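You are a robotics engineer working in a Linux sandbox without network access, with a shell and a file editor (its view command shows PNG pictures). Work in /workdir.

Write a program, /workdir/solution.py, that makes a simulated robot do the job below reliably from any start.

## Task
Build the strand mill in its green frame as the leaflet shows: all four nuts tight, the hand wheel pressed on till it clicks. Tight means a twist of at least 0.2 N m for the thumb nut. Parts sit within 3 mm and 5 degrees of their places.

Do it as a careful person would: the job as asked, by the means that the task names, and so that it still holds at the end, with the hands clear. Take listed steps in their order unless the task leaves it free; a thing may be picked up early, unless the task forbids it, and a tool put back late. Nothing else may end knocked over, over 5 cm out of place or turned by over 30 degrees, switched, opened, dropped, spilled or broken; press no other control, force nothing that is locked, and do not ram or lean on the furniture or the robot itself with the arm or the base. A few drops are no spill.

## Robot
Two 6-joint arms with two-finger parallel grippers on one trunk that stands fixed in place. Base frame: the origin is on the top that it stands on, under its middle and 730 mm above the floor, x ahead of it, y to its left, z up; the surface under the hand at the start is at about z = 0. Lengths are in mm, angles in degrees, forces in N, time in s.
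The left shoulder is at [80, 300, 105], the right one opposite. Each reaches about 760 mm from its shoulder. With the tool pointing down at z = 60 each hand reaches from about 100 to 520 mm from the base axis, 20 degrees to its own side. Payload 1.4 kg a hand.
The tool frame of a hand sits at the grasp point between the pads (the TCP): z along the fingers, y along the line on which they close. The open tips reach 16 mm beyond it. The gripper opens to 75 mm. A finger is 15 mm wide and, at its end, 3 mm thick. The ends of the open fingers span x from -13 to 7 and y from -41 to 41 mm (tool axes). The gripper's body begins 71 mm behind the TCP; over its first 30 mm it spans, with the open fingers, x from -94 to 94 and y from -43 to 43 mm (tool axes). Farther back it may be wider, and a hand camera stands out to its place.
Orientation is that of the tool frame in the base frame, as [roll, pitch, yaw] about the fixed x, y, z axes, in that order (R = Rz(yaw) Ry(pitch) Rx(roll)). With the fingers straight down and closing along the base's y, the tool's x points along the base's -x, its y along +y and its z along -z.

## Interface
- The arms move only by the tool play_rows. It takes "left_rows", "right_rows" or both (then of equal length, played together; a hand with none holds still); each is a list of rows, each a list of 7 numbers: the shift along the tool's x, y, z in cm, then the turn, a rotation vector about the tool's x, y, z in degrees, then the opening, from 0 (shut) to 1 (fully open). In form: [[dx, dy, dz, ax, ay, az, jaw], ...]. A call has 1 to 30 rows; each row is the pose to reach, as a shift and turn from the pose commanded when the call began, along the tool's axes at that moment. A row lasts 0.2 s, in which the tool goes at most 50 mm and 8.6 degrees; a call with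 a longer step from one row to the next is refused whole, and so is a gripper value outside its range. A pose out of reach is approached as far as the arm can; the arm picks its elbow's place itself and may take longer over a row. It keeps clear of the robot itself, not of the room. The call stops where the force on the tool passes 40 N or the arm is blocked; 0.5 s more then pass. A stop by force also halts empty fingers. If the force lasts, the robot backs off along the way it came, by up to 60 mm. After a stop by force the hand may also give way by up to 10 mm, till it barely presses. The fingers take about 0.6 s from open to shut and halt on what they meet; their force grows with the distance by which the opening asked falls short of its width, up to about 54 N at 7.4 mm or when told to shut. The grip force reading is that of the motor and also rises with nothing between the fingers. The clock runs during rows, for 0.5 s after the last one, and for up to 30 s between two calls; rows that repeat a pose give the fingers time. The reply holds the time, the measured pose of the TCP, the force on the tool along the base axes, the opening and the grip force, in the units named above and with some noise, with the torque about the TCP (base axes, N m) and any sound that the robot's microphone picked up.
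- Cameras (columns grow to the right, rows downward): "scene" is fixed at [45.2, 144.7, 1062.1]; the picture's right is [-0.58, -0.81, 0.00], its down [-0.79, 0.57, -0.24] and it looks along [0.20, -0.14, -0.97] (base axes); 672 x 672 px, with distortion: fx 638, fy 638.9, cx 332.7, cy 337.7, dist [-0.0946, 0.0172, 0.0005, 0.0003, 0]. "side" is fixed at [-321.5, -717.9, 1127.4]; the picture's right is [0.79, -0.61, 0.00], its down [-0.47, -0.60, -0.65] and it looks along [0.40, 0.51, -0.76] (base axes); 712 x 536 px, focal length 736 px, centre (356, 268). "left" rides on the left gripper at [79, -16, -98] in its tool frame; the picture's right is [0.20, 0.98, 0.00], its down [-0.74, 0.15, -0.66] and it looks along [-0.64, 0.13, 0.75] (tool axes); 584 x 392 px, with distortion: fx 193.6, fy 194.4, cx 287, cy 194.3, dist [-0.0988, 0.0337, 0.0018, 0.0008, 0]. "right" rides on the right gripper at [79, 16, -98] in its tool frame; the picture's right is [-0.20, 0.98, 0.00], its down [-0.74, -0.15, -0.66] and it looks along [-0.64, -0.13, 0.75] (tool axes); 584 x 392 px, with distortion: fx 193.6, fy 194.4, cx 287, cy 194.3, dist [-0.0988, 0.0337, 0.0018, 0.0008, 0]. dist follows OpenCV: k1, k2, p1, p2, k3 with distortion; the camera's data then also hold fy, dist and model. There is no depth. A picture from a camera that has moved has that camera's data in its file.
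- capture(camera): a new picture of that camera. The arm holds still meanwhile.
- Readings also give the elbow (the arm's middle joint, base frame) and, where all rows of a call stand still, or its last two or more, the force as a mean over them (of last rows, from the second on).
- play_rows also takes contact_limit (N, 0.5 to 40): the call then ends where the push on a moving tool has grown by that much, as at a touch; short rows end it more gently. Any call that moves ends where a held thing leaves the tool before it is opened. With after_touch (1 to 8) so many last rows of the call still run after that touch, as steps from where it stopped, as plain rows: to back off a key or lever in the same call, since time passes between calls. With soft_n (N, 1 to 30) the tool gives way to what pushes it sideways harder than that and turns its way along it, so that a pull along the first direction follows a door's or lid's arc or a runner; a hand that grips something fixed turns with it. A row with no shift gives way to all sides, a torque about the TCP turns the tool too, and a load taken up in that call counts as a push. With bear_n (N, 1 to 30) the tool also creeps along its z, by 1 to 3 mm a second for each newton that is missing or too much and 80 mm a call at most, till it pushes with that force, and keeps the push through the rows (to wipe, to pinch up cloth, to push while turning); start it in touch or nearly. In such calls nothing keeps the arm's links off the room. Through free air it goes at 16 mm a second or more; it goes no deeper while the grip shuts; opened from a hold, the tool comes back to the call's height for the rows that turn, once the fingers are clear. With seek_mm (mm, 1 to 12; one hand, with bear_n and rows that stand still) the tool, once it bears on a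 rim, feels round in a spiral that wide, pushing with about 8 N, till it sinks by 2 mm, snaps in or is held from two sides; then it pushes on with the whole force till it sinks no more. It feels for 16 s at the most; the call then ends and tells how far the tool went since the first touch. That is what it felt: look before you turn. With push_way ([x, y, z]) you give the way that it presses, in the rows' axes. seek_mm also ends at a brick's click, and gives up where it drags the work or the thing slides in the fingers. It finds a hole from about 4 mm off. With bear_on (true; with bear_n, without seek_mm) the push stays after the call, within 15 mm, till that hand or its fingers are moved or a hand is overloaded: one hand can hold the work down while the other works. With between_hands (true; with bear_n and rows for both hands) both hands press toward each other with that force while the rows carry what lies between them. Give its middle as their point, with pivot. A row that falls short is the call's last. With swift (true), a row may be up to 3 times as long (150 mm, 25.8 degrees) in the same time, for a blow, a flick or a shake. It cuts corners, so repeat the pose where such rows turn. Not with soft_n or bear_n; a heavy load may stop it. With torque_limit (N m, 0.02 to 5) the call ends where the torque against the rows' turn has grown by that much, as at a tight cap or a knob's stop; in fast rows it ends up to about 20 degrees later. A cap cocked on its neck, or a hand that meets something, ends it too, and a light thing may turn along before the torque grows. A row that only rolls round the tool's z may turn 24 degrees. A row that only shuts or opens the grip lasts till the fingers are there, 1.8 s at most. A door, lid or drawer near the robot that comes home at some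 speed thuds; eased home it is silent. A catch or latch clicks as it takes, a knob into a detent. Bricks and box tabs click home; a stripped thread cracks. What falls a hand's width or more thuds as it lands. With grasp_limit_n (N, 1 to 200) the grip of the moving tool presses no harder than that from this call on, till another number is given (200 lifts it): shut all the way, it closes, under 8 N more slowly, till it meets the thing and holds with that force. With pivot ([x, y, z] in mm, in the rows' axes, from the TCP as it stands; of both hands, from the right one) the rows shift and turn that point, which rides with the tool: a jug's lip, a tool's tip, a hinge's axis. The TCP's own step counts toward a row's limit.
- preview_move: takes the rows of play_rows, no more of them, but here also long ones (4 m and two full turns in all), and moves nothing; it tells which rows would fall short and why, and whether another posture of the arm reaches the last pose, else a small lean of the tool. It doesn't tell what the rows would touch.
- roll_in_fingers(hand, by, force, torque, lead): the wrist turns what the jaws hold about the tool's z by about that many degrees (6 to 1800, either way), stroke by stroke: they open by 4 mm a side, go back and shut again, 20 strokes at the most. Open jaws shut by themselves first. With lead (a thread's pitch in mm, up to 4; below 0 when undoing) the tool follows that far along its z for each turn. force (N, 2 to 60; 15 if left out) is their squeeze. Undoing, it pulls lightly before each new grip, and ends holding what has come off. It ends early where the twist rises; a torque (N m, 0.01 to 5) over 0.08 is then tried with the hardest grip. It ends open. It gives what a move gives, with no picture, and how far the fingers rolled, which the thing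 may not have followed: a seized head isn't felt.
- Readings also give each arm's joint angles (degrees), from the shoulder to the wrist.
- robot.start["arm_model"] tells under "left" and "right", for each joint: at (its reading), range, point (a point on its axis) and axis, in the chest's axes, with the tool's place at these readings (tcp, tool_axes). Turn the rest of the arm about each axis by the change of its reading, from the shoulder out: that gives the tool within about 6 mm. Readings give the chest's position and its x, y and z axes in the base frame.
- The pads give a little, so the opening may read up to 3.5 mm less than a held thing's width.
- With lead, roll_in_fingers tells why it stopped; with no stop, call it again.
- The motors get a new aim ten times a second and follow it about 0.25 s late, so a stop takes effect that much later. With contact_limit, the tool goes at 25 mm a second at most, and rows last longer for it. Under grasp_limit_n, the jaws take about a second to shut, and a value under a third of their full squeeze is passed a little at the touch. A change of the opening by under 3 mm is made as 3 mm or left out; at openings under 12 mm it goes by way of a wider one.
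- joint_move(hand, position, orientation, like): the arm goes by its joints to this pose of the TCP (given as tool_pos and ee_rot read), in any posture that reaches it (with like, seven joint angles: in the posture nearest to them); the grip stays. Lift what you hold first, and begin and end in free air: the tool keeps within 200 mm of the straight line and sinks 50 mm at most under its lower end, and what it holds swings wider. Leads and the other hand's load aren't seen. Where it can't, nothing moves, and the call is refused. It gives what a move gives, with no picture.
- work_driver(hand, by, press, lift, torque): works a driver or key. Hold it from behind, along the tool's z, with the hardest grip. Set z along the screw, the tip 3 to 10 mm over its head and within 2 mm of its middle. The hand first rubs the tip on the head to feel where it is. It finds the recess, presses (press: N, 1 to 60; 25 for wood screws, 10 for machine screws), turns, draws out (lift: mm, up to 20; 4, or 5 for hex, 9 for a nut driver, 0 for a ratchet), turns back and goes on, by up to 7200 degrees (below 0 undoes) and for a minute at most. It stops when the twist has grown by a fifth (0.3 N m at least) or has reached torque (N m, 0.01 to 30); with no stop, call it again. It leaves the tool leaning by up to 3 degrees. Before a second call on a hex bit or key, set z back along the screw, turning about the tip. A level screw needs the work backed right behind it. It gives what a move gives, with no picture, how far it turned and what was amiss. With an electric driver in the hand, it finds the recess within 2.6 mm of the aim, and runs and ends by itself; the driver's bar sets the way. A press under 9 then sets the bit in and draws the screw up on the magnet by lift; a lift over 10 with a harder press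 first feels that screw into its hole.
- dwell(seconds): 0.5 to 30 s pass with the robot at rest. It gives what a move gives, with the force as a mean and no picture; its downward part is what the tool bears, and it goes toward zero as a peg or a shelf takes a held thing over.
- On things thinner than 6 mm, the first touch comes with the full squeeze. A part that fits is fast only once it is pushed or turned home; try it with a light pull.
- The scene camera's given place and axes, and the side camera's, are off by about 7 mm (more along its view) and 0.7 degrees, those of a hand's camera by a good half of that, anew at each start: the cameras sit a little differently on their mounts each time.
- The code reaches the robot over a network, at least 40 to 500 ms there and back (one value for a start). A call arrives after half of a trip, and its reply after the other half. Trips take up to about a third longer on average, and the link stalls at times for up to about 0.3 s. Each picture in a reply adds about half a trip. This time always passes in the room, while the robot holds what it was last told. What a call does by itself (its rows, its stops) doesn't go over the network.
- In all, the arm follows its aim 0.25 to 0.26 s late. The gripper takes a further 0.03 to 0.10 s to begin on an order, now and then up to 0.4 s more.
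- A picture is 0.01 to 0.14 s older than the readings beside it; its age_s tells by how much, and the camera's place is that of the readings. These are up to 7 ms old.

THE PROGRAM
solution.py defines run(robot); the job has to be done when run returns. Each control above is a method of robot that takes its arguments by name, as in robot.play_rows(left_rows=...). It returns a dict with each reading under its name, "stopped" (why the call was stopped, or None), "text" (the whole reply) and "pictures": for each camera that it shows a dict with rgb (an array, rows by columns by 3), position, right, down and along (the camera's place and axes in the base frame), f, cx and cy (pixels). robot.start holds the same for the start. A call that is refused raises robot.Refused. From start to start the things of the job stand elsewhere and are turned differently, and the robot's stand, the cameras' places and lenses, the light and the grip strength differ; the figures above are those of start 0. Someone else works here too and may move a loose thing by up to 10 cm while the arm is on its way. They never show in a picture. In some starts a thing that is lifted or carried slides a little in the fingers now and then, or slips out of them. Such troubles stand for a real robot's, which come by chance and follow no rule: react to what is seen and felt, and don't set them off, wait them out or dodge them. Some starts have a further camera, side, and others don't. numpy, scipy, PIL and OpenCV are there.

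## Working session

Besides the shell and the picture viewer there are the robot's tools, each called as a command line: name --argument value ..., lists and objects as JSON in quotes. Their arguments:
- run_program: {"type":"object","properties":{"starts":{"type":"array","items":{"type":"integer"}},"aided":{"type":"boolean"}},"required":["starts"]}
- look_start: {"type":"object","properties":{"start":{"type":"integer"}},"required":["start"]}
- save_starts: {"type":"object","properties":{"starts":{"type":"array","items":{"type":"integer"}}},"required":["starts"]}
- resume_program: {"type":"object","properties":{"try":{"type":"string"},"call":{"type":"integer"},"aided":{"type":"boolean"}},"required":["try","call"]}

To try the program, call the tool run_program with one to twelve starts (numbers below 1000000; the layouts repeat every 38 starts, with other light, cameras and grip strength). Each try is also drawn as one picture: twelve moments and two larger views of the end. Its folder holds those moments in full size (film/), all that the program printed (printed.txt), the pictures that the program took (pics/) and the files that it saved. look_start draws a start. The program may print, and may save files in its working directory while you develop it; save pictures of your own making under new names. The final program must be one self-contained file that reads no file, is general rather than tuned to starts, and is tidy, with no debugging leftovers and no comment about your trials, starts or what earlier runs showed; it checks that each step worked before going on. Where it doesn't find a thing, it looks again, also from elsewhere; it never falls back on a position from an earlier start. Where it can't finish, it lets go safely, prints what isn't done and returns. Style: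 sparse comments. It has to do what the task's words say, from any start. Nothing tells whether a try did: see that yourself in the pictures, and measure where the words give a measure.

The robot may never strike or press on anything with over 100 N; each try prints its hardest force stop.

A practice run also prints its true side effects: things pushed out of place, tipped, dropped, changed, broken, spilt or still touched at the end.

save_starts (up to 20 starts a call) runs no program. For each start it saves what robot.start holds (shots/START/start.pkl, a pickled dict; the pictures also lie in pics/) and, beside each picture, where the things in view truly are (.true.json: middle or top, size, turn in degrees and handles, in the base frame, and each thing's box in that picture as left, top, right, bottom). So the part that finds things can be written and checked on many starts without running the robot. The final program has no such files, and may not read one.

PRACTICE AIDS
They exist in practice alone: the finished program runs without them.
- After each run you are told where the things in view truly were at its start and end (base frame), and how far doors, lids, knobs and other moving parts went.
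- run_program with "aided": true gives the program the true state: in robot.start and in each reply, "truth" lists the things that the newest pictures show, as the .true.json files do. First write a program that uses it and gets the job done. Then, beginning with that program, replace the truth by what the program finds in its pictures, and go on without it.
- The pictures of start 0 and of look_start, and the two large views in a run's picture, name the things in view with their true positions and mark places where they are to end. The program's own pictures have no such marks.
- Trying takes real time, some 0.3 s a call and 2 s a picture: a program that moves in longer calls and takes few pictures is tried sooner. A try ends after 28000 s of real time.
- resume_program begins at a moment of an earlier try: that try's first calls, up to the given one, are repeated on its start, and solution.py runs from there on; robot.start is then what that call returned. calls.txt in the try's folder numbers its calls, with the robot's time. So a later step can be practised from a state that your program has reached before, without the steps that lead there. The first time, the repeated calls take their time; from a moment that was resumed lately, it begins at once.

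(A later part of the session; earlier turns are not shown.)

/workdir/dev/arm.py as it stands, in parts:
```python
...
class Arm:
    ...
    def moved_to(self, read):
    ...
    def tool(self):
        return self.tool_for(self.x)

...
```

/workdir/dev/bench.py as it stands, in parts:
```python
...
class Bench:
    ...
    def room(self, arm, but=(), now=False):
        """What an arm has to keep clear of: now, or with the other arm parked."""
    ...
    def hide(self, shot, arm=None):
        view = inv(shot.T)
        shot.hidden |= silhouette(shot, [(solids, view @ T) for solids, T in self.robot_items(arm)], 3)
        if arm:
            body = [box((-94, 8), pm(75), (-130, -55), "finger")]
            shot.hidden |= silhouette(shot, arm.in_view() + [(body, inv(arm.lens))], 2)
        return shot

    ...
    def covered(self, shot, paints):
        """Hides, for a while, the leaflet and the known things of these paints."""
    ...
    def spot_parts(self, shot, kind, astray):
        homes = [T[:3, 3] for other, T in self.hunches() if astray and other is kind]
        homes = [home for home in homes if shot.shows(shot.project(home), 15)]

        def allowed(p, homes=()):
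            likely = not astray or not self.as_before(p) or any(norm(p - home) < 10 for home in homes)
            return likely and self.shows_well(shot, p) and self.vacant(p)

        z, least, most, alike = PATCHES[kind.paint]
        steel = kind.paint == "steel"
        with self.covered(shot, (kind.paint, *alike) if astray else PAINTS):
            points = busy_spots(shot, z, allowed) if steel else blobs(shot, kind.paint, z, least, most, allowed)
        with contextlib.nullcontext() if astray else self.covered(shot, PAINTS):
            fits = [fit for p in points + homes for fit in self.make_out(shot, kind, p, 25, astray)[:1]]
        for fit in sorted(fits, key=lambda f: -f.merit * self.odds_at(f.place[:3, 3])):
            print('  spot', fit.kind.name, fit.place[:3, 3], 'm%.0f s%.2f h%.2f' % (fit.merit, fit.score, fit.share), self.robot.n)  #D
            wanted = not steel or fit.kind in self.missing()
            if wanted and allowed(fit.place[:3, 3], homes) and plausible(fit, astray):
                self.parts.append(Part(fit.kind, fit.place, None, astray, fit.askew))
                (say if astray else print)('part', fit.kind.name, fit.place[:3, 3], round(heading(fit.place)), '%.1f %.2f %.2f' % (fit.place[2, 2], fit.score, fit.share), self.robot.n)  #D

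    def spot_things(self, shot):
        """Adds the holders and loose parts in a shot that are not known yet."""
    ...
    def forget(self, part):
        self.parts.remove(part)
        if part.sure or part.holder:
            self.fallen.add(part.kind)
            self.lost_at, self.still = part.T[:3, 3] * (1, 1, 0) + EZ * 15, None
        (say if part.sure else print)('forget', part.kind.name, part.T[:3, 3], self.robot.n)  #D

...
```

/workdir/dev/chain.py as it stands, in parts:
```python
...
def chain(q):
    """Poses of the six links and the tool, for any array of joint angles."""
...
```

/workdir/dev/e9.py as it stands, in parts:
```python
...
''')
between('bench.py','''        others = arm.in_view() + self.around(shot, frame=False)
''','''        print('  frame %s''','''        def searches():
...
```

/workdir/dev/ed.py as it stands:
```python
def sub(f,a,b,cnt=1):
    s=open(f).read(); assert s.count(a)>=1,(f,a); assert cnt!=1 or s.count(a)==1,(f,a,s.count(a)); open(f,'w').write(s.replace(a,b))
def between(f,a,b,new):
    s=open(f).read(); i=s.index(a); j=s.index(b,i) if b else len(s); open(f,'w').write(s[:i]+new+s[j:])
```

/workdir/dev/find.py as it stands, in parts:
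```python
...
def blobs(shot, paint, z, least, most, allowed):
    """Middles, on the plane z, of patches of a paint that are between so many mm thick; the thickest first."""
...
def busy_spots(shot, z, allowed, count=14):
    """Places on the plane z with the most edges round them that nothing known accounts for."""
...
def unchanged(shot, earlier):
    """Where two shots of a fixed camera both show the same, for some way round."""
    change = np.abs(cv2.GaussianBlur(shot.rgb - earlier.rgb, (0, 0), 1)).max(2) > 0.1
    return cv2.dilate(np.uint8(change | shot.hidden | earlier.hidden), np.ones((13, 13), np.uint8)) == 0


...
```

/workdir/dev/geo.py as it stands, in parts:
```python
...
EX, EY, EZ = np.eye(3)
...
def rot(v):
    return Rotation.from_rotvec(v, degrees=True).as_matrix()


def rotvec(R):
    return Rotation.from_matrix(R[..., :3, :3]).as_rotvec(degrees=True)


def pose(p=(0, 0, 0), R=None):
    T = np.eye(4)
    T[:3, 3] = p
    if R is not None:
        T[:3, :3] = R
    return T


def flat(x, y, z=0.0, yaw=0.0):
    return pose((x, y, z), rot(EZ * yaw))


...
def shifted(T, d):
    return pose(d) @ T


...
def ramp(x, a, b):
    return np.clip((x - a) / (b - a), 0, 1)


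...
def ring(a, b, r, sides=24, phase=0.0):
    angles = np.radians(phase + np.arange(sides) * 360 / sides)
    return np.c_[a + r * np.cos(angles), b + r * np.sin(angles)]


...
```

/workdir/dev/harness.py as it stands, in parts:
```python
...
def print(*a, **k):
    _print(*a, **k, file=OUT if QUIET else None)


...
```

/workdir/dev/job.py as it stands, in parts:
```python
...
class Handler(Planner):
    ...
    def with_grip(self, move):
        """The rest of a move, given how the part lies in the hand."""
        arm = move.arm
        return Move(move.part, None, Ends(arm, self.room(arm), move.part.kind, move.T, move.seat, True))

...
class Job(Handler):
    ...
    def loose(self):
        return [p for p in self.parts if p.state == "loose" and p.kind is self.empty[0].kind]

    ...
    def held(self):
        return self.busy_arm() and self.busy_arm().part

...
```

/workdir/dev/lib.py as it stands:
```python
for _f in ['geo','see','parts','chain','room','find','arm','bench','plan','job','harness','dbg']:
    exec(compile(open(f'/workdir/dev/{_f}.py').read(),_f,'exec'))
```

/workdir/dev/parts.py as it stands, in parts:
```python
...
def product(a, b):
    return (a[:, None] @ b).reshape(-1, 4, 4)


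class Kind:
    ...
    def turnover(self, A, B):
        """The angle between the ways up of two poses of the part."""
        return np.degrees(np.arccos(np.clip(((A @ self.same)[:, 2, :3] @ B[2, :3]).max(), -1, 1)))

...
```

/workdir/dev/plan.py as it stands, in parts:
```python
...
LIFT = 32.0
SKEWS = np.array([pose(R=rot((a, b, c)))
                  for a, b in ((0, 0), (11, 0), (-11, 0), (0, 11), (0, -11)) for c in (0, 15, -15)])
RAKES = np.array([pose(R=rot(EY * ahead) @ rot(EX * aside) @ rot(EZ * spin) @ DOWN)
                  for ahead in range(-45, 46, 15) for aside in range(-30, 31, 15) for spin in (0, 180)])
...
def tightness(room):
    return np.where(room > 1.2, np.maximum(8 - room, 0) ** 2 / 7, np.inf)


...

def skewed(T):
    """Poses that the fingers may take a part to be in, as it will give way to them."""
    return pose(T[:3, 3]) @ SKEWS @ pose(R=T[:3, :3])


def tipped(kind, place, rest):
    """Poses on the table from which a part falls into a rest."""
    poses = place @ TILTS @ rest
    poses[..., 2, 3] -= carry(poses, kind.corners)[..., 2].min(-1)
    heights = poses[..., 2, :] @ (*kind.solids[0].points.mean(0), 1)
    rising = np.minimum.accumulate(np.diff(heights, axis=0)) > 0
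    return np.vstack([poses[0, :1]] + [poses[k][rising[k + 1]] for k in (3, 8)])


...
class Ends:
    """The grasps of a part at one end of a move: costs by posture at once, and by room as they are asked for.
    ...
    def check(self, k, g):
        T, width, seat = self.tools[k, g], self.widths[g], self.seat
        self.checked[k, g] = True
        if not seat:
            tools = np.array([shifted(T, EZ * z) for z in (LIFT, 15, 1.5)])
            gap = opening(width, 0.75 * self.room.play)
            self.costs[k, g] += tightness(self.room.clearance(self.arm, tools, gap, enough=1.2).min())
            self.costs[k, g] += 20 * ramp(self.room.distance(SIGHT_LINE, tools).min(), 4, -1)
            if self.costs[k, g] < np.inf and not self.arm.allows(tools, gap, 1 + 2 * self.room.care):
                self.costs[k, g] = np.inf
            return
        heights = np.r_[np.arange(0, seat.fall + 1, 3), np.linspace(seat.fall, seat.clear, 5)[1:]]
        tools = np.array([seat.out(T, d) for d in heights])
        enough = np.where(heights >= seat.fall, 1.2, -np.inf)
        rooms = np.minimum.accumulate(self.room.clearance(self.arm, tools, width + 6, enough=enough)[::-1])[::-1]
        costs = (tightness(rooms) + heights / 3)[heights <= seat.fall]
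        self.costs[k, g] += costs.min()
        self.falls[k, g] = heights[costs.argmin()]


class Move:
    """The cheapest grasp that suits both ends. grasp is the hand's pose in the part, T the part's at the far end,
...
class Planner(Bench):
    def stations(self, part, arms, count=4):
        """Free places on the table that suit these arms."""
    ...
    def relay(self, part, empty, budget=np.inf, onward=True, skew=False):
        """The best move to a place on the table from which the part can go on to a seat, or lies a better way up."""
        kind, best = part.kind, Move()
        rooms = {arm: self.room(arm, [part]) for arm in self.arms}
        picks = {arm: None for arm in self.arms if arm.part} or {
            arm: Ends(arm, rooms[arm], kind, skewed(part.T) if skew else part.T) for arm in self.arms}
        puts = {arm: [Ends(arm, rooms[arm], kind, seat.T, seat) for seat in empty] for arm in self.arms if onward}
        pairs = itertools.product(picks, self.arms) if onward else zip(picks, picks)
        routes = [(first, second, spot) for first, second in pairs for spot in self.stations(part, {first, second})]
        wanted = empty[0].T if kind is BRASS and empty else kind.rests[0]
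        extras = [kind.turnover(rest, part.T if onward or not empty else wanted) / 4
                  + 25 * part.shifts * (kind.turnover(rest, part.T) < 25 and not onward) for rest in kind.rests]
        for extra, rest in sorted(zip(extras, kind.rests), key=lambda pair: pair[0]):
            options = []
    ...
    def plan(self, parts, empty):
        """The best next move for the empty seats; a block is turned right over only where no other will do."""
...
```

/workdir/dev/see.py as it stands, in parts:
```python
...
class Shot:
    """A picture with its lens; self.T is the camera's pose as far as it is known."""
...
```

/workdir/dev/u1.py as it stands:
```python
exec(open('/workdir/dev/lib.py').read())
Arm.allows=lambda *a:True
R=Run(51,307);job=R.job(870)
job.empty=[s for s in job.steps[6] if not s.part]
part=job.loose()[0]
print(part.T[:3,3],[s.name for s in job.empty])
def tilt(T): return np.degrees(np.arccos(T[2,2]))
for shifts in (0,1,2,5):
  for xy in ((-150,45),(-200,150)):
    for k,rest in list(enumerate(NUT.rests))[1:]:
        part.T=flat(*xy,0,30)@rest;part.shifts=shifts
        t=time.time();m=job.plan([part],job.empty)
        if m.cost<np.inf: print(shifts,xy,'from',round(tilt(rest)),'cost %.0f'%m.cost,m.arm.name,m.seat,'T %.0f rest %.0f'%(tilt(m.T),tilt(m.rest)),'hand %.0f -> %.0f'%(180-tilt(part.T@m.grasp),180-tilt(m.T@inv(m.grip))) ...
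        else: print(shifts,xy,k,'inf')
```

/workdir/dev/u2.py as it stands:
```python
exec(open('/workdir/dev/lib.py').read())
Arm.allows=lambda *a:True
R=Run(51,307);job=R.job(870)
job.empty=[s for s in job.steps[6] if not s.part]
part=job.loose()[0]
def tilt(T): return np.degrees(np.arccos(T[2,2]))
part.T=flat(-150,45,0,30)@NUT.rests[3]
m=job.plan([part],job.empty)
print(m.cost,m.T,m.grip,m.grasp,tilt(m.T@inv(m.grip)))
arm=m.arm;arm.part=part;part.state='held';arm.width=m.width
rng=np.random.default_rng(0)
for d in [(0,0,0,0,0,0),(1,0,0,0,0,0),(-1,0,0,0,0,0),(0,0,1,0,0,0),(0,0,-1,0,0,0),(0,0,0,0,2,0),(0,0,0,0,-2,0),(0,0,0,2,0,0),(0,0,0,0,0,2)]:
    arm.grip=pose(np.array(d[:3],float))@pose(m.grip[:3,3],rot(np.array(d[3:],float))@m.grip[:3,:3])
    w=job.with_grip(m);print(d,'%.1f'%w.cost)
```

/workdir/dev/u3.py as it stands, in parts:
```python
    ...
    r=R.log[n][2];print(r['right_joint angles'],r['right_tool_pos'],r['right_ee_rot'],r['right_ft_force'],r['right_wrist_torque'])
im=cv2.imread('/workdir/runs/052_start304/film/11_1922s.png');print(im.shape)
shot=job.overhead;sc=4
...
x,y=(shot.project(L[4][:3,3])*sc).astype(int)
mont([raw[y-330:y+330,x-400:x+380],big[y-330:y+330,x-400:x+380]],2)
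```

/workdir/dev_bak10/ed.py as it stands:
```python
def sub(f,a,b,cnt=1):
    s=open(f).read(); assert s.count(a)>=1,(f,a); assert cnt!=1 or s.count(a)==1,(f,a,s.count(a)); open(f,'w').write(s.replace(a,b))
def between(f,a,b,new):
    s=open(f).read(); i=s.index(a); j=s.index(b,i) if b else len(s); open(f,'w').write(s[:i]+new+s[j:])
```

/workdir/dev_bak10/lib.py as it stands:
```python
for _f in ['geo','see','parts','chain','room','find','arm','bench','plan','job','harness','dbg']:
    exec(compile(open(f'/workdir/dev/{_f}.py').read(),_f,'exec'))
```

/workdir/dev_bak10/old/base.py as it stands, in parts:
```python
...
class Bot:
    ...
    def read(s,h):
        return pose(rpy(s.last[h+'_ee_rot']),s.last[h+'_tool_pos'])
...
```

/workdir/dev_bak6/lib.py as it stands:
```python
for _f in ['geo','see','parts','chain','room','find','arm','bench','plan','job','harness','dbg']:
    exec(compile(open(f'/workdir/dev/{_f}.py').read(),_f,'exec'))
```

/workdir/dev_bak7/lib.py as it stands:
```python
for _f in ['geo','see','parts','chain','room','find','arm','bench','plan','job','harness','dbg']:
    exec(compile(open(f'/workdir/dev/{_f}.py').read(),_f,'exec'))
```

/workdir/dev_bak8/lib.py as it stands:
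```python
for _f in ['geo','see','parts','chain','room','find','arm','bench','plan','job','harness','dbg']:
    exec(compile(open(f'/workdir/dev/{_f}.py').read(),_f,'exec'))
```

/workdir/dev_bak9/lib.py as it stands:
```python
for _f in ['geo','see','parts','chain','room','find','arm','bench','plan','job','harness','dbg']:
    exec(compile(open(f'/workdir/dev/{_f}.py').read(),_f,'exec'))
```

View /workdir/m1.png

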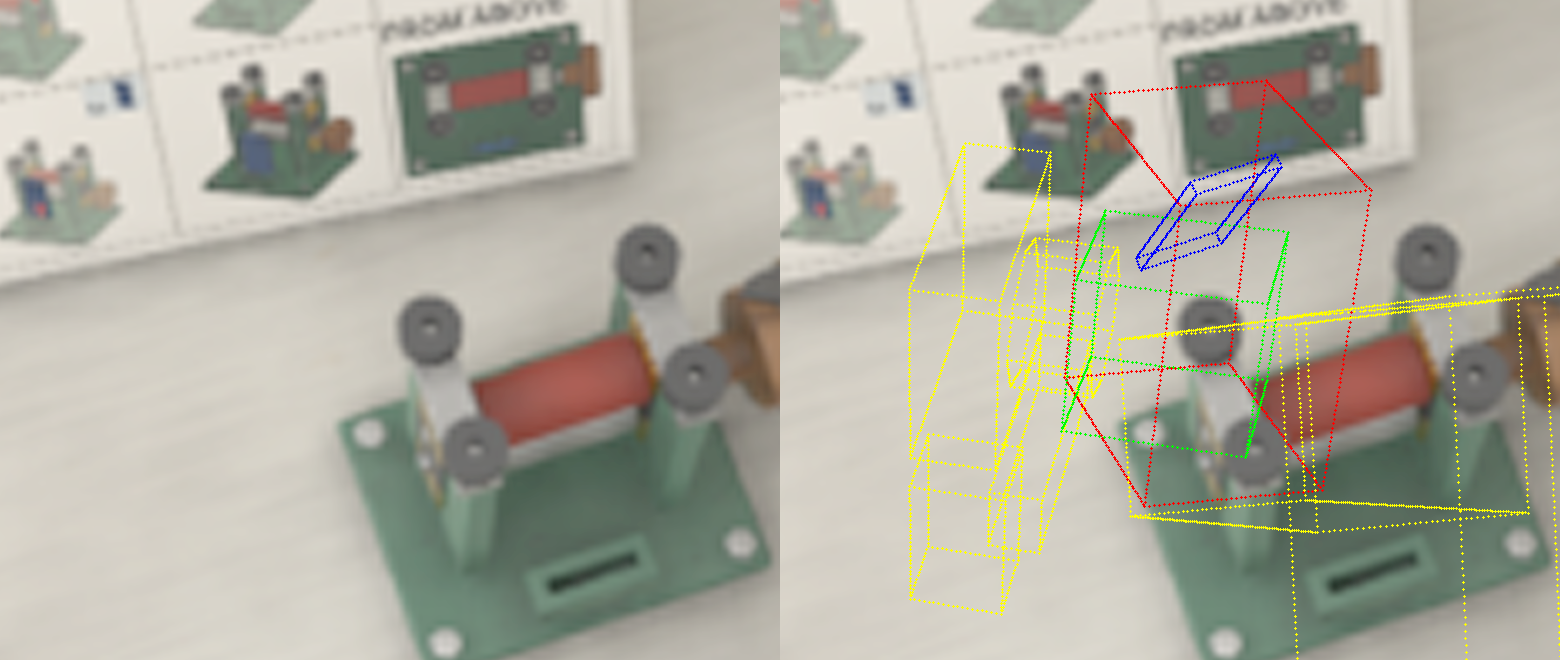

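```bash
cd /workdir/dev; sed -i "s#11_1922s.png');#11_1922s.png')[:,120:520];#" u3.py; sed -i "s#mont(\[raw\[y-330:y+330,x-400:x+380\],big\[y-330:y+330,x-400:x+380\]\],2)#mont([raw[y-330:y+330,x-480:x+300],big[y-330:y+330,x-480:x+300]],2)#" u3.py; python3 u3.py | tail -1
```

```text
(400, 400, 3)
```

View /workdir/m1.png

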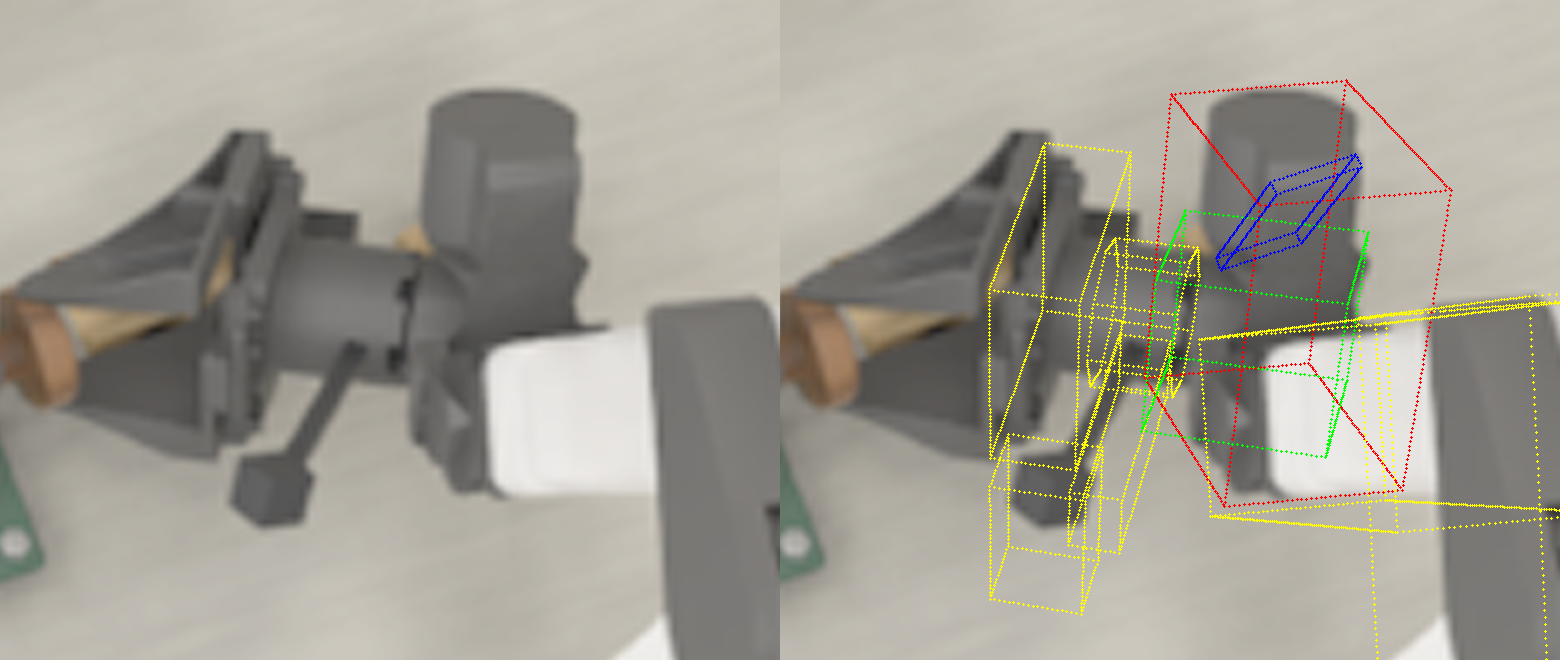

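```bash
cd /workdir; cat > solution.py <<'E'
import numpy as np
from scipy.spatial.transform import Rotation
def run(robot):
    def show(tag,r): print(tag,r['right_tool_pos'],r['right_ft_force'],r['right_wrist_torque'],r['right_joint angles'],r['stopped'],r['right_finger_gap'])
    show('start',robot.start)
    r=robot.dwell(seconds=1);show('dwell',r)
    r=robot.play_rows(right_rows=[[0]*6+[0.9]]*4);show('open',r)
    R=Rotation.from_euler('xyz',r['right_ee_rot'],degrees=True).as_matrix()
    for k in range(5):
        d=R.T@np.array([0,-0.1,0.3])
        r=robot.play_rows(right_rows=[[*d,0,0,0,0.9]]*3);show('up',r)
    r=robot.capture(camera="scene")
    for t in r.get("truth") or []:
        if "wheel" in t["name"] or "guide" in t["name"]:
            print(t)
E
```

```text
(no output)
```

resume_program --try "runs/050_start304" --call 979 --aided true

```text
start 304: the program ran to its end; ended at 1933 s after 8 calls; force stops 0; side effects: sm wheel is still touched; picture: runs/053_start304/film.png
truly, at the start (base frame, mm): brass bearing block middle [187.0, 70.0, 13.0], turned -85.0 degrees; black spacer block middle [121.0, 129.0, 16.0], turned -109.0 degrees; brass bearing block middle [382.0, 41.0, 13.0], turned -79.0 degrees; brass bearing block middle [121.0, 46.0, 13.0], turned 6.0 degrees; black spacer block middle [95.0, -152.0, 16.0], turned 145.0 degrees; brass bearing block middle [285.0, 135.0, 13.0], turned -94.0 degrees; steel roller middle [253.0, 234.0, 25.0], turned 0.0 degrees; red rubber roller middle [317.0, 245.0, 25.0], turned 0.0 degrees; clamp bar middle [365.0, -246.0, 18.0], turned -90.0 degrees; clamp bar middle [365.0, -304.0, 18.0], turned -90.0 degrees; blue strand guide middle [335.0, -410.0, 46.0],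 turned -90.0 degrees; thumb nut middle [493.0, -278.0, 8.0], turned 157.0 degrees; thumb nut middle [406.0, -181.0, 8.0], turned -20.0 degrees; thumb nut middle [241.0, 37.0, 8.0], turned 27.0 degrees; thumb nut middle [132.0, -243.0, 8.0], turned 78.0 degrees; wooden hand wheel middle [228.0, -381.0, 16.0], turned -35.0 degrees
truly, at the end (base frame, mm): brass bearing block middle [335.0, -45.0, 58.0], turned -90.0 degrees; black spacer block middle [335.0, -45.0, 87.0], turned 90.0 degrees; brass bearing block middle [335.0, -135.0, 115.0], turned -90.0 degrees; brass bearing block middle [335.0, -135.0, 58.0], turned -90.0 degrees; black spacer block middle [335.0, -135.0, 87.0], turned 90.0 degrees; brass bearing block middle [335.0, -45.0, 115.0], turned -91.0 degrees; steel roller middle [335.0, -99.0, 71.0], turned -180.0 degrees; red rubber roller middle [335.0, -91.0, 102.0], turned 0.0 degrees; clamp bar middle [336.0, -44.0, 132.0], turned -90.0 degrees; clamp bar middle [334.0, -135.0, 132.0], turned -90.0 degrees; blue strand guide middle [335.0, -410.0, 46.0], turned -90.0 degrees; thumb nut middle [309.0, -135.0, 144.0], turned 101.0 degrees; thumb nut middle [361.0, -45.0, 144.0], turned -156.0 degrees; thumb nut middle [361.0, -135.0, 144.0], turned -17.0 degrees; thumb nut middle [309.0, -45.0, 144.0], turned 120.0 degrees; wooden hand wheel middle [338.0, -177.0, 69.0], turned 153.0 degrees
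start [331.3, -190.5, 72.8] [-23.9, -10.4, 22.9] [-3.75, 1.21, -2.59] [-12.8, 1.3, 0.0, 160.6, -31.2, 28.4, 78.2] None 51.9
dwell [331.3, -190.5, 72.9] [-22.6, -10.9, 22.2] [-3.45, 1.11, -2.49] [-12.8, 1.3, 0.0, 160.6, -31.2, 28.3, 78.2] None 51.9
open [331.3, -191.5, 76.6] [-1.7, -1.2, 2.9] [-0.28, 0.05, -0.11] [-13.1, 0.5, 0.0, 160.5, -30.9, 27.8, 77.8] None 67.8
up [331.9, -190.7, 76.7] [-13.0, -7.1, 15.1] [-2.1, 0.7, -1.46] [-12.9, 0.9, 0.0, 160.7, -32.1, 28.0, 78.8] None 67.3
up [332.2, -191.0, 77.3] [-3.0, -1.7, 1.2] [-0.48, 0.12, -0.28] [-12.9, 0.6, 0.0, 160.5, -31.5, 28.0, 78.5] None 67.8
up [331.6, -191.3, 78.8] [1.0, 0.2, -1.9] [0.04, 0.0, 0.06] [-13.0, -0.5, 0.0, 160.1, -29.0, 28.1, 78.1] None 68.0
up [331.4, -193.0, 80.9] [0.0, 0.6, -2.9] [0.03, 0.0, 0.03] [-13.4, -1.5, 0.0, 159.8, -27.0, 28.1, 77.4] None 68.0
up [331.7, -193.8, 82.1] [-0.8, 0.3, -3.4] [-0.01, -0.01, 0.04] [-13.6, -2.1, 0.0, 159.3, -25.3, 28.1, 76.9] None 68.1
{'name': 'blue strand guide', 'centre': [335.0, -410.0, 46.0], 'size': [40.0, 6.0, 82.0], 'yaw': -90.0, 'tilt': 0, 'foot_top_z': [5.0, 87.0]}
{'name': 'wooden hand wheel', 'centre': [338.0, -177.0, 69.0], 'size': [54.0, 54.0, 32.0], 'yaw': 153.0, 'tilt': 96, 'foot_top_z': [38.0, 101.0]}
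```

```bash
cd /workdir/dev; python3 - <<'E'
from ed import *
sub('plan.py','''SKEWS = np.array([pose(R=rot((a, b, c)))
                  for a, b in ((0, 0), (11, 0), (-11, 0), (0, 11), (0, -11)) for c in (0, 15, -15)])
''','''SKEWS = np.array([pose(R=rot((a, b, c))) for a, b in [(0, 0), *ring(0, 0, 11, 8)] for c in (0, 15, -15)])
''')
sub('plan.py','''def skewed(T):
    """Poses that the fingers may take a part to be in, as it will give way to them."""
    return pose(T[:3, 3]) @ SKEWS @ pose(R=T[:3, :3])
''','''def skewed(arm, room, kind, T):
    """Grasps in which the part has to give way to the fingers; it won't about the line on which they close."""
    poses = pose(T[:3, 3]) @ SKEWS @ pose(R=T[:3, :3])
    across = (product(poses, kind.same)[:, None] @ kind.grasps)[..., :3, 1]
    along = (across * np.repeat(rotvec(SKEWS), len(kind.same), 0)[:, None]).sum(-1)
    return Ends(arm, room, kind, poses, among=np.abs(along) < 4.5)
''')
sub('plan.py','''            arm: Ends(arm, rooms[arm], kind, skewed(part.T) if skew else part.T) for arm in self.arms}''','''            arm: (skewed if skew else Ends)(arm, rooms[arm], kind, part.T) for arm in self.arms}''')
sub('plan.py','''        costs = (tightness(rooms) + heights / 3)[heights <= seat.fall]
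''','''        costs = (tightness(rooms) + heights / 3 + 15 * ramp(rooms, 14, 2) * (seat.kind is WHEEL))[heights <= seat.fall]
''')
E
grep -n "def ring" -A4 geo.py; python3 u1.py | head -7; python3 u2.py | tail -10
```

```text
116:def ring(a, b, r, sides=24, phase=0.0):
117-    angles = np.radians(phase + np.arange(sides) * 360 / sides)
118-    return np.c_[a + r * np.cos(angles), b + r * np.sin(angles)]
119-
120-
[ -95.86 -195.2     8.  ] ['back left thumb nut']
0 (-150, 45) from 42 cost 6 left <__main__.Seat object at 0x7f5d8166fa10> T 0 rest 0 hand 11 -> 38 0.3s
0 (-150, 45) from 90 cost 23 left None T 90 rest 90 hand 0 -> 0 1.4s
0 (-150, 45) from 180 cost 66 left None T 180 rest 180 hand 0 -> 0 15.6s
0 (-200, 150) from 42 cost 4 left <__main__.Seat object at 0x7f5d8166fa10> T 0 rest 0 hand 12 -> 30 0.1s
0 (-200, 150) from 90 cost 11 left <__main__.Seat object at 0x7f5d8166fa10> T 0 rest 0 hand 15 -> 75 0.1s
0 (-200, 150) from 180 cost 66 left None T 180 rest 180 hand 0 -> 0 12.0s
 [  0.     0.     0.     1.  ]] 180.0
(0, 0, 0, 0, 0, 0) 1.9
(1, 0, 0, 0, 0, 0) 1.9
(-1, 0, 0, 0, 0, 0) 1.9
(0, 0, 1, 0, 0, 0) 1.0
(0, 0, -1, 0, 0, 0) 3.0
(0, 0, 0, 0, 2, 0) 2.1
(0, 0, 0, 0, -2, 0) 2.1
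(0, 0, 0, 2, 0, 0) 2.7
(0, 0, 0, 0, 0, 2) 1.9
```

```bash
cd /workdir/dev; python3 - <<'E'
from ed import *
sub('plan.py','for k in (3, 8)])','for k in (2, 3, 8)])')
E
cat > u4.py <<'E'
exec(open('/workdir/dev/lib.py').read())
Arm.allows=lambda *a:True
def tilt(T): return np.degrees(np.arccos(np.clip(T[2,2],-1,1)))
def chainplan(job,part):
    out=[];t=time.time()
    for n in range(6):
        m=job.plan([part],job.empty)
        if m.cost==np.inf: out.append('INF');break
        arm=m.arm;grip=inv(m.grasp);across=m.grip[1,:3]
        skew=np.degrees(np.cross(grip[:3,:3]@across,EY))
        arm.grip=pose((grip[0,3],m.grip[1,3],grip[2,3]),rot(skew)@grip[:3,:3]);arm.part=part;arm.width=m.width;part.state='held'
        w=job.with_grip(m);bad=w.cost==np.inf
        if bad: w=job.plan([part],job.empty)
        arm.part=None;part.state='loose'
        out.append('%s%.0f%s%s'%(arm.name[0],m.cost,'!' if bad else '','' if w.cost==np.inf else '>seat' if w.seat else '>%.0f/%.0f'%(tilt(w.T),tilt(w.rest))))
        if w.cost==np.inf or w.seat: break
        part.T=w.rest;part.shifts+=1
    return ' '.join(out)+' (%.0fs)'%(time.time()-t)
run,st=sys.argv[1:3];R=Run(run,st)
states={}
for n in sorted(R.check):
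    job=R.job(n)
    k=next((k for k,step in enumerate(job.steps) if not all(s.done for s in step)),None)
    if k is not None and any(not s.part for s in job.steps[k]) and not job.held(): states[k]=n
for k,n in states.items():
    if len(sys.argv)>3 and str(k) not in sys.argv[3]: continue
    kind=R.job(n).steps[k][0].kind
    for i,rest in enumerate(kind.rests):
        job=R.job(n);job.empty=[s for s in job.steps[k] if not s.part]
        for a in job.arms: a.q=a.parked.copy()
        part=job.loose()[0];part.holder=None
        job.parts=[p for p in job.parts if p is part or p not in job.loose()]
        part.T=flat(*job.stations(part,job.arms)[1][:2],0,40)@rest;part.shifts=0
        print(k,kind.name,i,round(tilt(rest)),chainplan(job,part),flush=True)
E
timeout 570 python3 u4.py 51 307
```

```text
0 brass block 0 0 l8>seat (0s)
0 brass block 1 180 l59>108/108 l26>seat (4s)
0 brass block 2 90 l11>seat (0s)
0 brass block 3 90 l45>90/90 l71>18/18 l8>seat (19s)
1 steel roller 0 0 l8>seat (0s)
2 spacer block 0 0 l2>seat (0s)
2 spacer block 1 90 l11>seat (0s)
2 spacer block 2 90 l61>162/162 l3>seat (5s)
3 red roller 0 0 l1>seat (0s)
4 brass block 0 0 l62>72/72 l29>90/90 l13>seat (5s)
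4 brass block 1 180 l3>seat (0s)
4 brass block 2 90 l16>seat (0s)
4 brass block 3 90 l62>162/162 l4>seat (4s)
5 clamp bar 0 0 l11>seat (0s)
5 clamp bar 1 90 l41>90/90 l66>90/90 l91>90/90 l116>90/90 l141>90/90 l166>90/90 (55s)
6 thumb nut 0 0 l5>seat (0s)
6 thumb nut 1 42 l2>seat (0s)
6 thumb nut 2 90 l11>seat (0s)
6 thumb nut 3 180 l69>102/102 l14>seat (12s)
7 hand wheel 0 0 l14>seat (0s)
7 hand wheel 1 46 l6>seat (0s)
7 hand wheel 2 90 l8>seat (0s)
7 hand wheel 3 180 l68>90/90 l8>seat (9s)
8 strand guide 0 90 r22>90/90 r47>90/90 r72>90/90 r75>42/42 r25>72/72 l6>seat (105s)
8 strand guide 1 90 l28>90/90 l32>90/90 l32>90/90 l32>90/90 l32>90/90 l32>90/90 (82s)
```

```bash
cd /workdir/dev; sed "s#exec(open('/workdir/dev/lib.py').read())#exec(open('/workdir/dev/lib.py').read().replace('/dev/','/dev_bak10/'))#" u4.py > u5.py; (timeout 500 python3 u5.py 51 307 58 > /tmp/a.txt &) ; timeout 500 python3 u4.py 47 178 5678; cat /tmp/a.txt
```

```text
5 clamp bar 0 0 l12>seat (0s)
5 clamp bar 1 90 l41>90/90 l66>90/90 l91>90/90 l116>90/90 l141>90/90 l166>90/90 (71s)
6 thumb nut 0 0 l6>seat (0s)
6 thumb nut 1 42 l2>seat (0s)
6 thumb nut 2 90 l11>seat (0s)
6 thumb nut 3 180 r69>102/102 r14>seat (11s)
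7 hand wheel 0 0 r11>seat (0s)
7 hand wheel 1 46 r8>seat (0s)
7 hand wheel 2 90 r10>seat (0s)
7 hand wheel 3 180 l70>90/90 l10>seat (12s)
8 strand guide 0 90 l47>90/90 l25>seat (12s)
8 strand guide 1 90 l76>90/90 l69>90/90 l69>90/90 l69>90/90 l69>90/90 l69>90/90 (46s)
5 clamp bar 0 0 l11>seat (0s)
5 clamp bar 1 90 l41>90/90 r88!>90/90 r92!>90/90 r88!>90/90 r92!>90/90 r88!>90/90 (37s)
```

```bash
cd /workdir/dev; python3 - <<'E'
from ed import *
sub('job.py','''        return Move(move.part, None, Ends(arm, self.room(arm), move.part.kind, move.T, move.seat, True))''','''        poses = [move.T] if move.seat else [move.rest, move.T]
        return Move(move.part, None, Ends(arm, self.room(arm), move.part.kind, poses, move.seat, True, price=0.25))''')
sub('plan.py','''    return np.vstack([poses[0, :1]] + [poses[k][rising[k + 1]] for k in (2, 3, 8)])''','''    return np.vstack([poses[0, :1]] + [shifted(poses[k][rising[k + 1]], EZ * z) for k, z in ((2, 0), (3, 0), (8, 5))])''')
sub('u4.py',"""'>%.0f/%.0f'%(tilt(w.T),tilt(w.rest))))""","""'>%d~%.0f'%(np.argmin([part.kind.turnover(w.rest,r) for r in part.kind.rests]),part.kind.turnover(w.T,w.rest))))""")
E
grep -n "def shifted" -A5 geo.py; (timeout 500 python3 u4.py 51 307 058 > /tmp/a.txt &) ; timeout 500 python3 u4.py 47 178 5678; sleep 45; cat /tmp/a.txt
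```

```text
54:def shifted(T, d):
55-    return pose(d) @ T
56-
57-
58-def heading(T):
59-    return np.degrees(np.arctan2(T[1, 0], T[0, 0]))
5 clamp bar 0 0 l12>seat (0s)
5 clamp bar 1 90 l68>0~48 l12>seat (5s)
6 thumb nut 0 0 l6>seat (0s)
6 thumb nut 1 42 l2>seat (0s)
6 thumb nut 2 90 l11>seat (0s)
6 thumb nut 3 180 r69>2~12 r11>seat (16s)
7 hand wheel 0 0 r11>seat (0s)
7 hand wheel 1 46 r8>seat (0s)
7 hand wheel 2 90 r10>seat (0s)
7 hand wheel 3 180 l70>2~0 l10>seat (16s)
8 strand guide 0 90 l47>0~0 l25>seat (16s)
8 strand guide 1 90 l75>0~48 l25>seat (23s)
0 brass block 0 0 l8>seat (0s)
0 brass block 1 180 l59>2~18 l11>seat (7s)
0 brass block 2 90 l11>seat (0s)
0 brass block 3 90 l45>3~0 l71>0~18 l8>seat (32s)
5 clamp bar 0 0 l11>seat (0s)
5 clamp bar 1 90 l67>08 strand guide 1 90 l28>90/90 l32>90/90 l32>90/90 l32>90/90 l32>90/90 l32>90/90 (130s)
```

```bash
cd /workdir/dev; pkill -f u5.py; python3 - <<'E'
from ed import *
sub('bench.py','''        with self.covered(shot, (kind.paint, *alike) if astray else PAINTS):
            points = busy_spots(shot, z, allowed) if steel else blobs(shot, kind.paint, z, least, most, allowed)
''','''        with self.covered(shot, (kind.paint, *alike) if astray else PAINTS):
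            points = busy_spots(shot, z, allowed) if steel else blobs(shot, kind.paint, z, least, most, allowed)
        if astray and not steel:
            with self.covered(shot, (kind.paint,)):
                more = blobs(shot, kind.paint, z, least, most, allowed)
            points += [p for p in more if all(norm(p - q) > 14 for q in points)][:3]
''')
E
cat > u6.py <<'E'
exec(open('/workdir/dev/lib.py').read())
Arm.allows=lambda *a:True
def NOTE(*a):pass
R=Run(51,304)
def load(n,cam):
    f=f'/workdir/runs/050_start304/pics/{n}_{cam}'
    return Shot(dict(json.load(open(f+'.json')),rgb=cv2.imread(f+'.png')[...,::-1]))
for n,cam in ((1081,'scene'),(1083,'right'),(1085,'right'),(1088,'scene'),(1094,'right'),(1096,'right'),(1098,'right')):
    job=R.job(1084);job.empty=job.steps[7]
    w=job.loose()[0];w.T=pose((0,-130,80));job.forget(w)
    for a in job.arms: a.moved_to(a.base@chain(a.parked)[6])
    shot=load(n,cam)
    if cam=='scene':
        shot.T=job.overhead.T;job.hide(shot);job.still=unchanged(shot,job.overhead)
    else:
        arm=job.arms[1];arm.gap=75;arm.moved_to(shot.T@inv(arm.listed_lens));shot.T=arm.tool@arm.lens;job.hide(shot,arm)
    print(n,cam);t=time.time();job.spot_things(shot)
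    for p in job.loose(): print(p.T[:3,2:].T,p.askew,'%.1fs'%(time.time()-t))
E
(timeout 550 python3 u4.py 51 307 58 > /tmp/b.txt &) ; python3 u6.py 2>&1 | grep -v forget
```

```text
Traceback (most recent call last):
  File "/workdir/dev/u6.py", line 10, in <module>
AttributeError: 'NoneType' object has no attribute 'n'
```

```bash
cd /workdir/dev; sed -i "s/job=R.job(1084);/job=R.job(1084);job.robot=type('X',(),{'n':0});/" u6.py; python3 u6.py 2>&1 | grep -v forget; cat /tmp/b.txt
```

```text
1081 scene
  spot hand wheel [  -2.37 -167.83   24.5 ] m52 s0.67 h0.82 0
>> part hand wheel [  -2.37 -167.83   24.5 ] 1 1.0 0.67 0.82 0
  spot hand wheel [  -7.87 -101.27   71.57] m0 s0.00 h-1.00 0
[[   0.      0.      1.  ]
 [  -2.37 -167.83   24.5 ]] False 1.6s
1083 right
  spot hand wheel [  -2.59 -171.09   24.5 ] m39 s0.34 h0.81 0
  spot hand wheel [  -2.55 -171.1    24.5 ] m28 s0.29 h0.81 0
  spot hand wheel [ -8.96 -88.48  65.91] m0 s0.00 h-0.97 0
1085 right
  spot hand wheel [  -1.83 -167.77   24.5 ] m18 s0.24 h0.71 0
  spot hand wheel [  7.34 -91.5   73.9 ] m0 s0.00 h-0.98 0
1088 scene
  spot hand wheel [  -2.38 -167.85   24.5 ] m54 s0.69 h0.81 0
>> part hand wheel [  -2.38 -167.85   24.5 ] 1 1.0 0.69 0.81 0
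  spot hand wheel [   0.11 -102.16   74.28] m0 s0.00 h-1.00 0
[[   0.      0.      1.  ]
 [  -2.38 -167.85   24.5 ]] False 1.5s
1094 right
  spot hand wheel [  -1.81 -169.98   24.5 ] m37 s0.39 h0.83 0
>> part hand wheel [  -1.81 -169.98   24.5 ] -5 1.0 0.39 0.83 0
  spot hand wheel [  -1.79 -169.99   24.5 ] m35 s0.38 h0.83 0
  spot hand wheel [ -4.77 -96.33  67.36] m0 s0.00 h-1.00 0
[[   0.      0.      1.  ]
 [  -1.81 -169.98   24.5 ]] False 3.9s
1096 right
  spot hand wheel [  -2.57 -170.98   24.5 ] m24 s0.30 h0.74 0
  spot hand wheel [  -2.48 -171.15   24.5 ] m24 s0.28 h0.75 0
  spot hand wheel [  -2.47 -171.15   24.5 ] m23 s0.28 h0.75 0
  spot hand wheel [  6.07 -95.19  72.99] m0 s0.00 h-0.84 0
1098 right
  spot hand wheel [  -0.4  -172.08   19.68] m13 s0.27 h0.70 0
  spot hand wheel [-10.89 -90.07  64.7 ] m0 s0.00 h-0.73 0
5 clamp bar 0 0 l11>seat (0s)
5 clamp bar 1 90 l67>0~48 l11>seat (3s)
```

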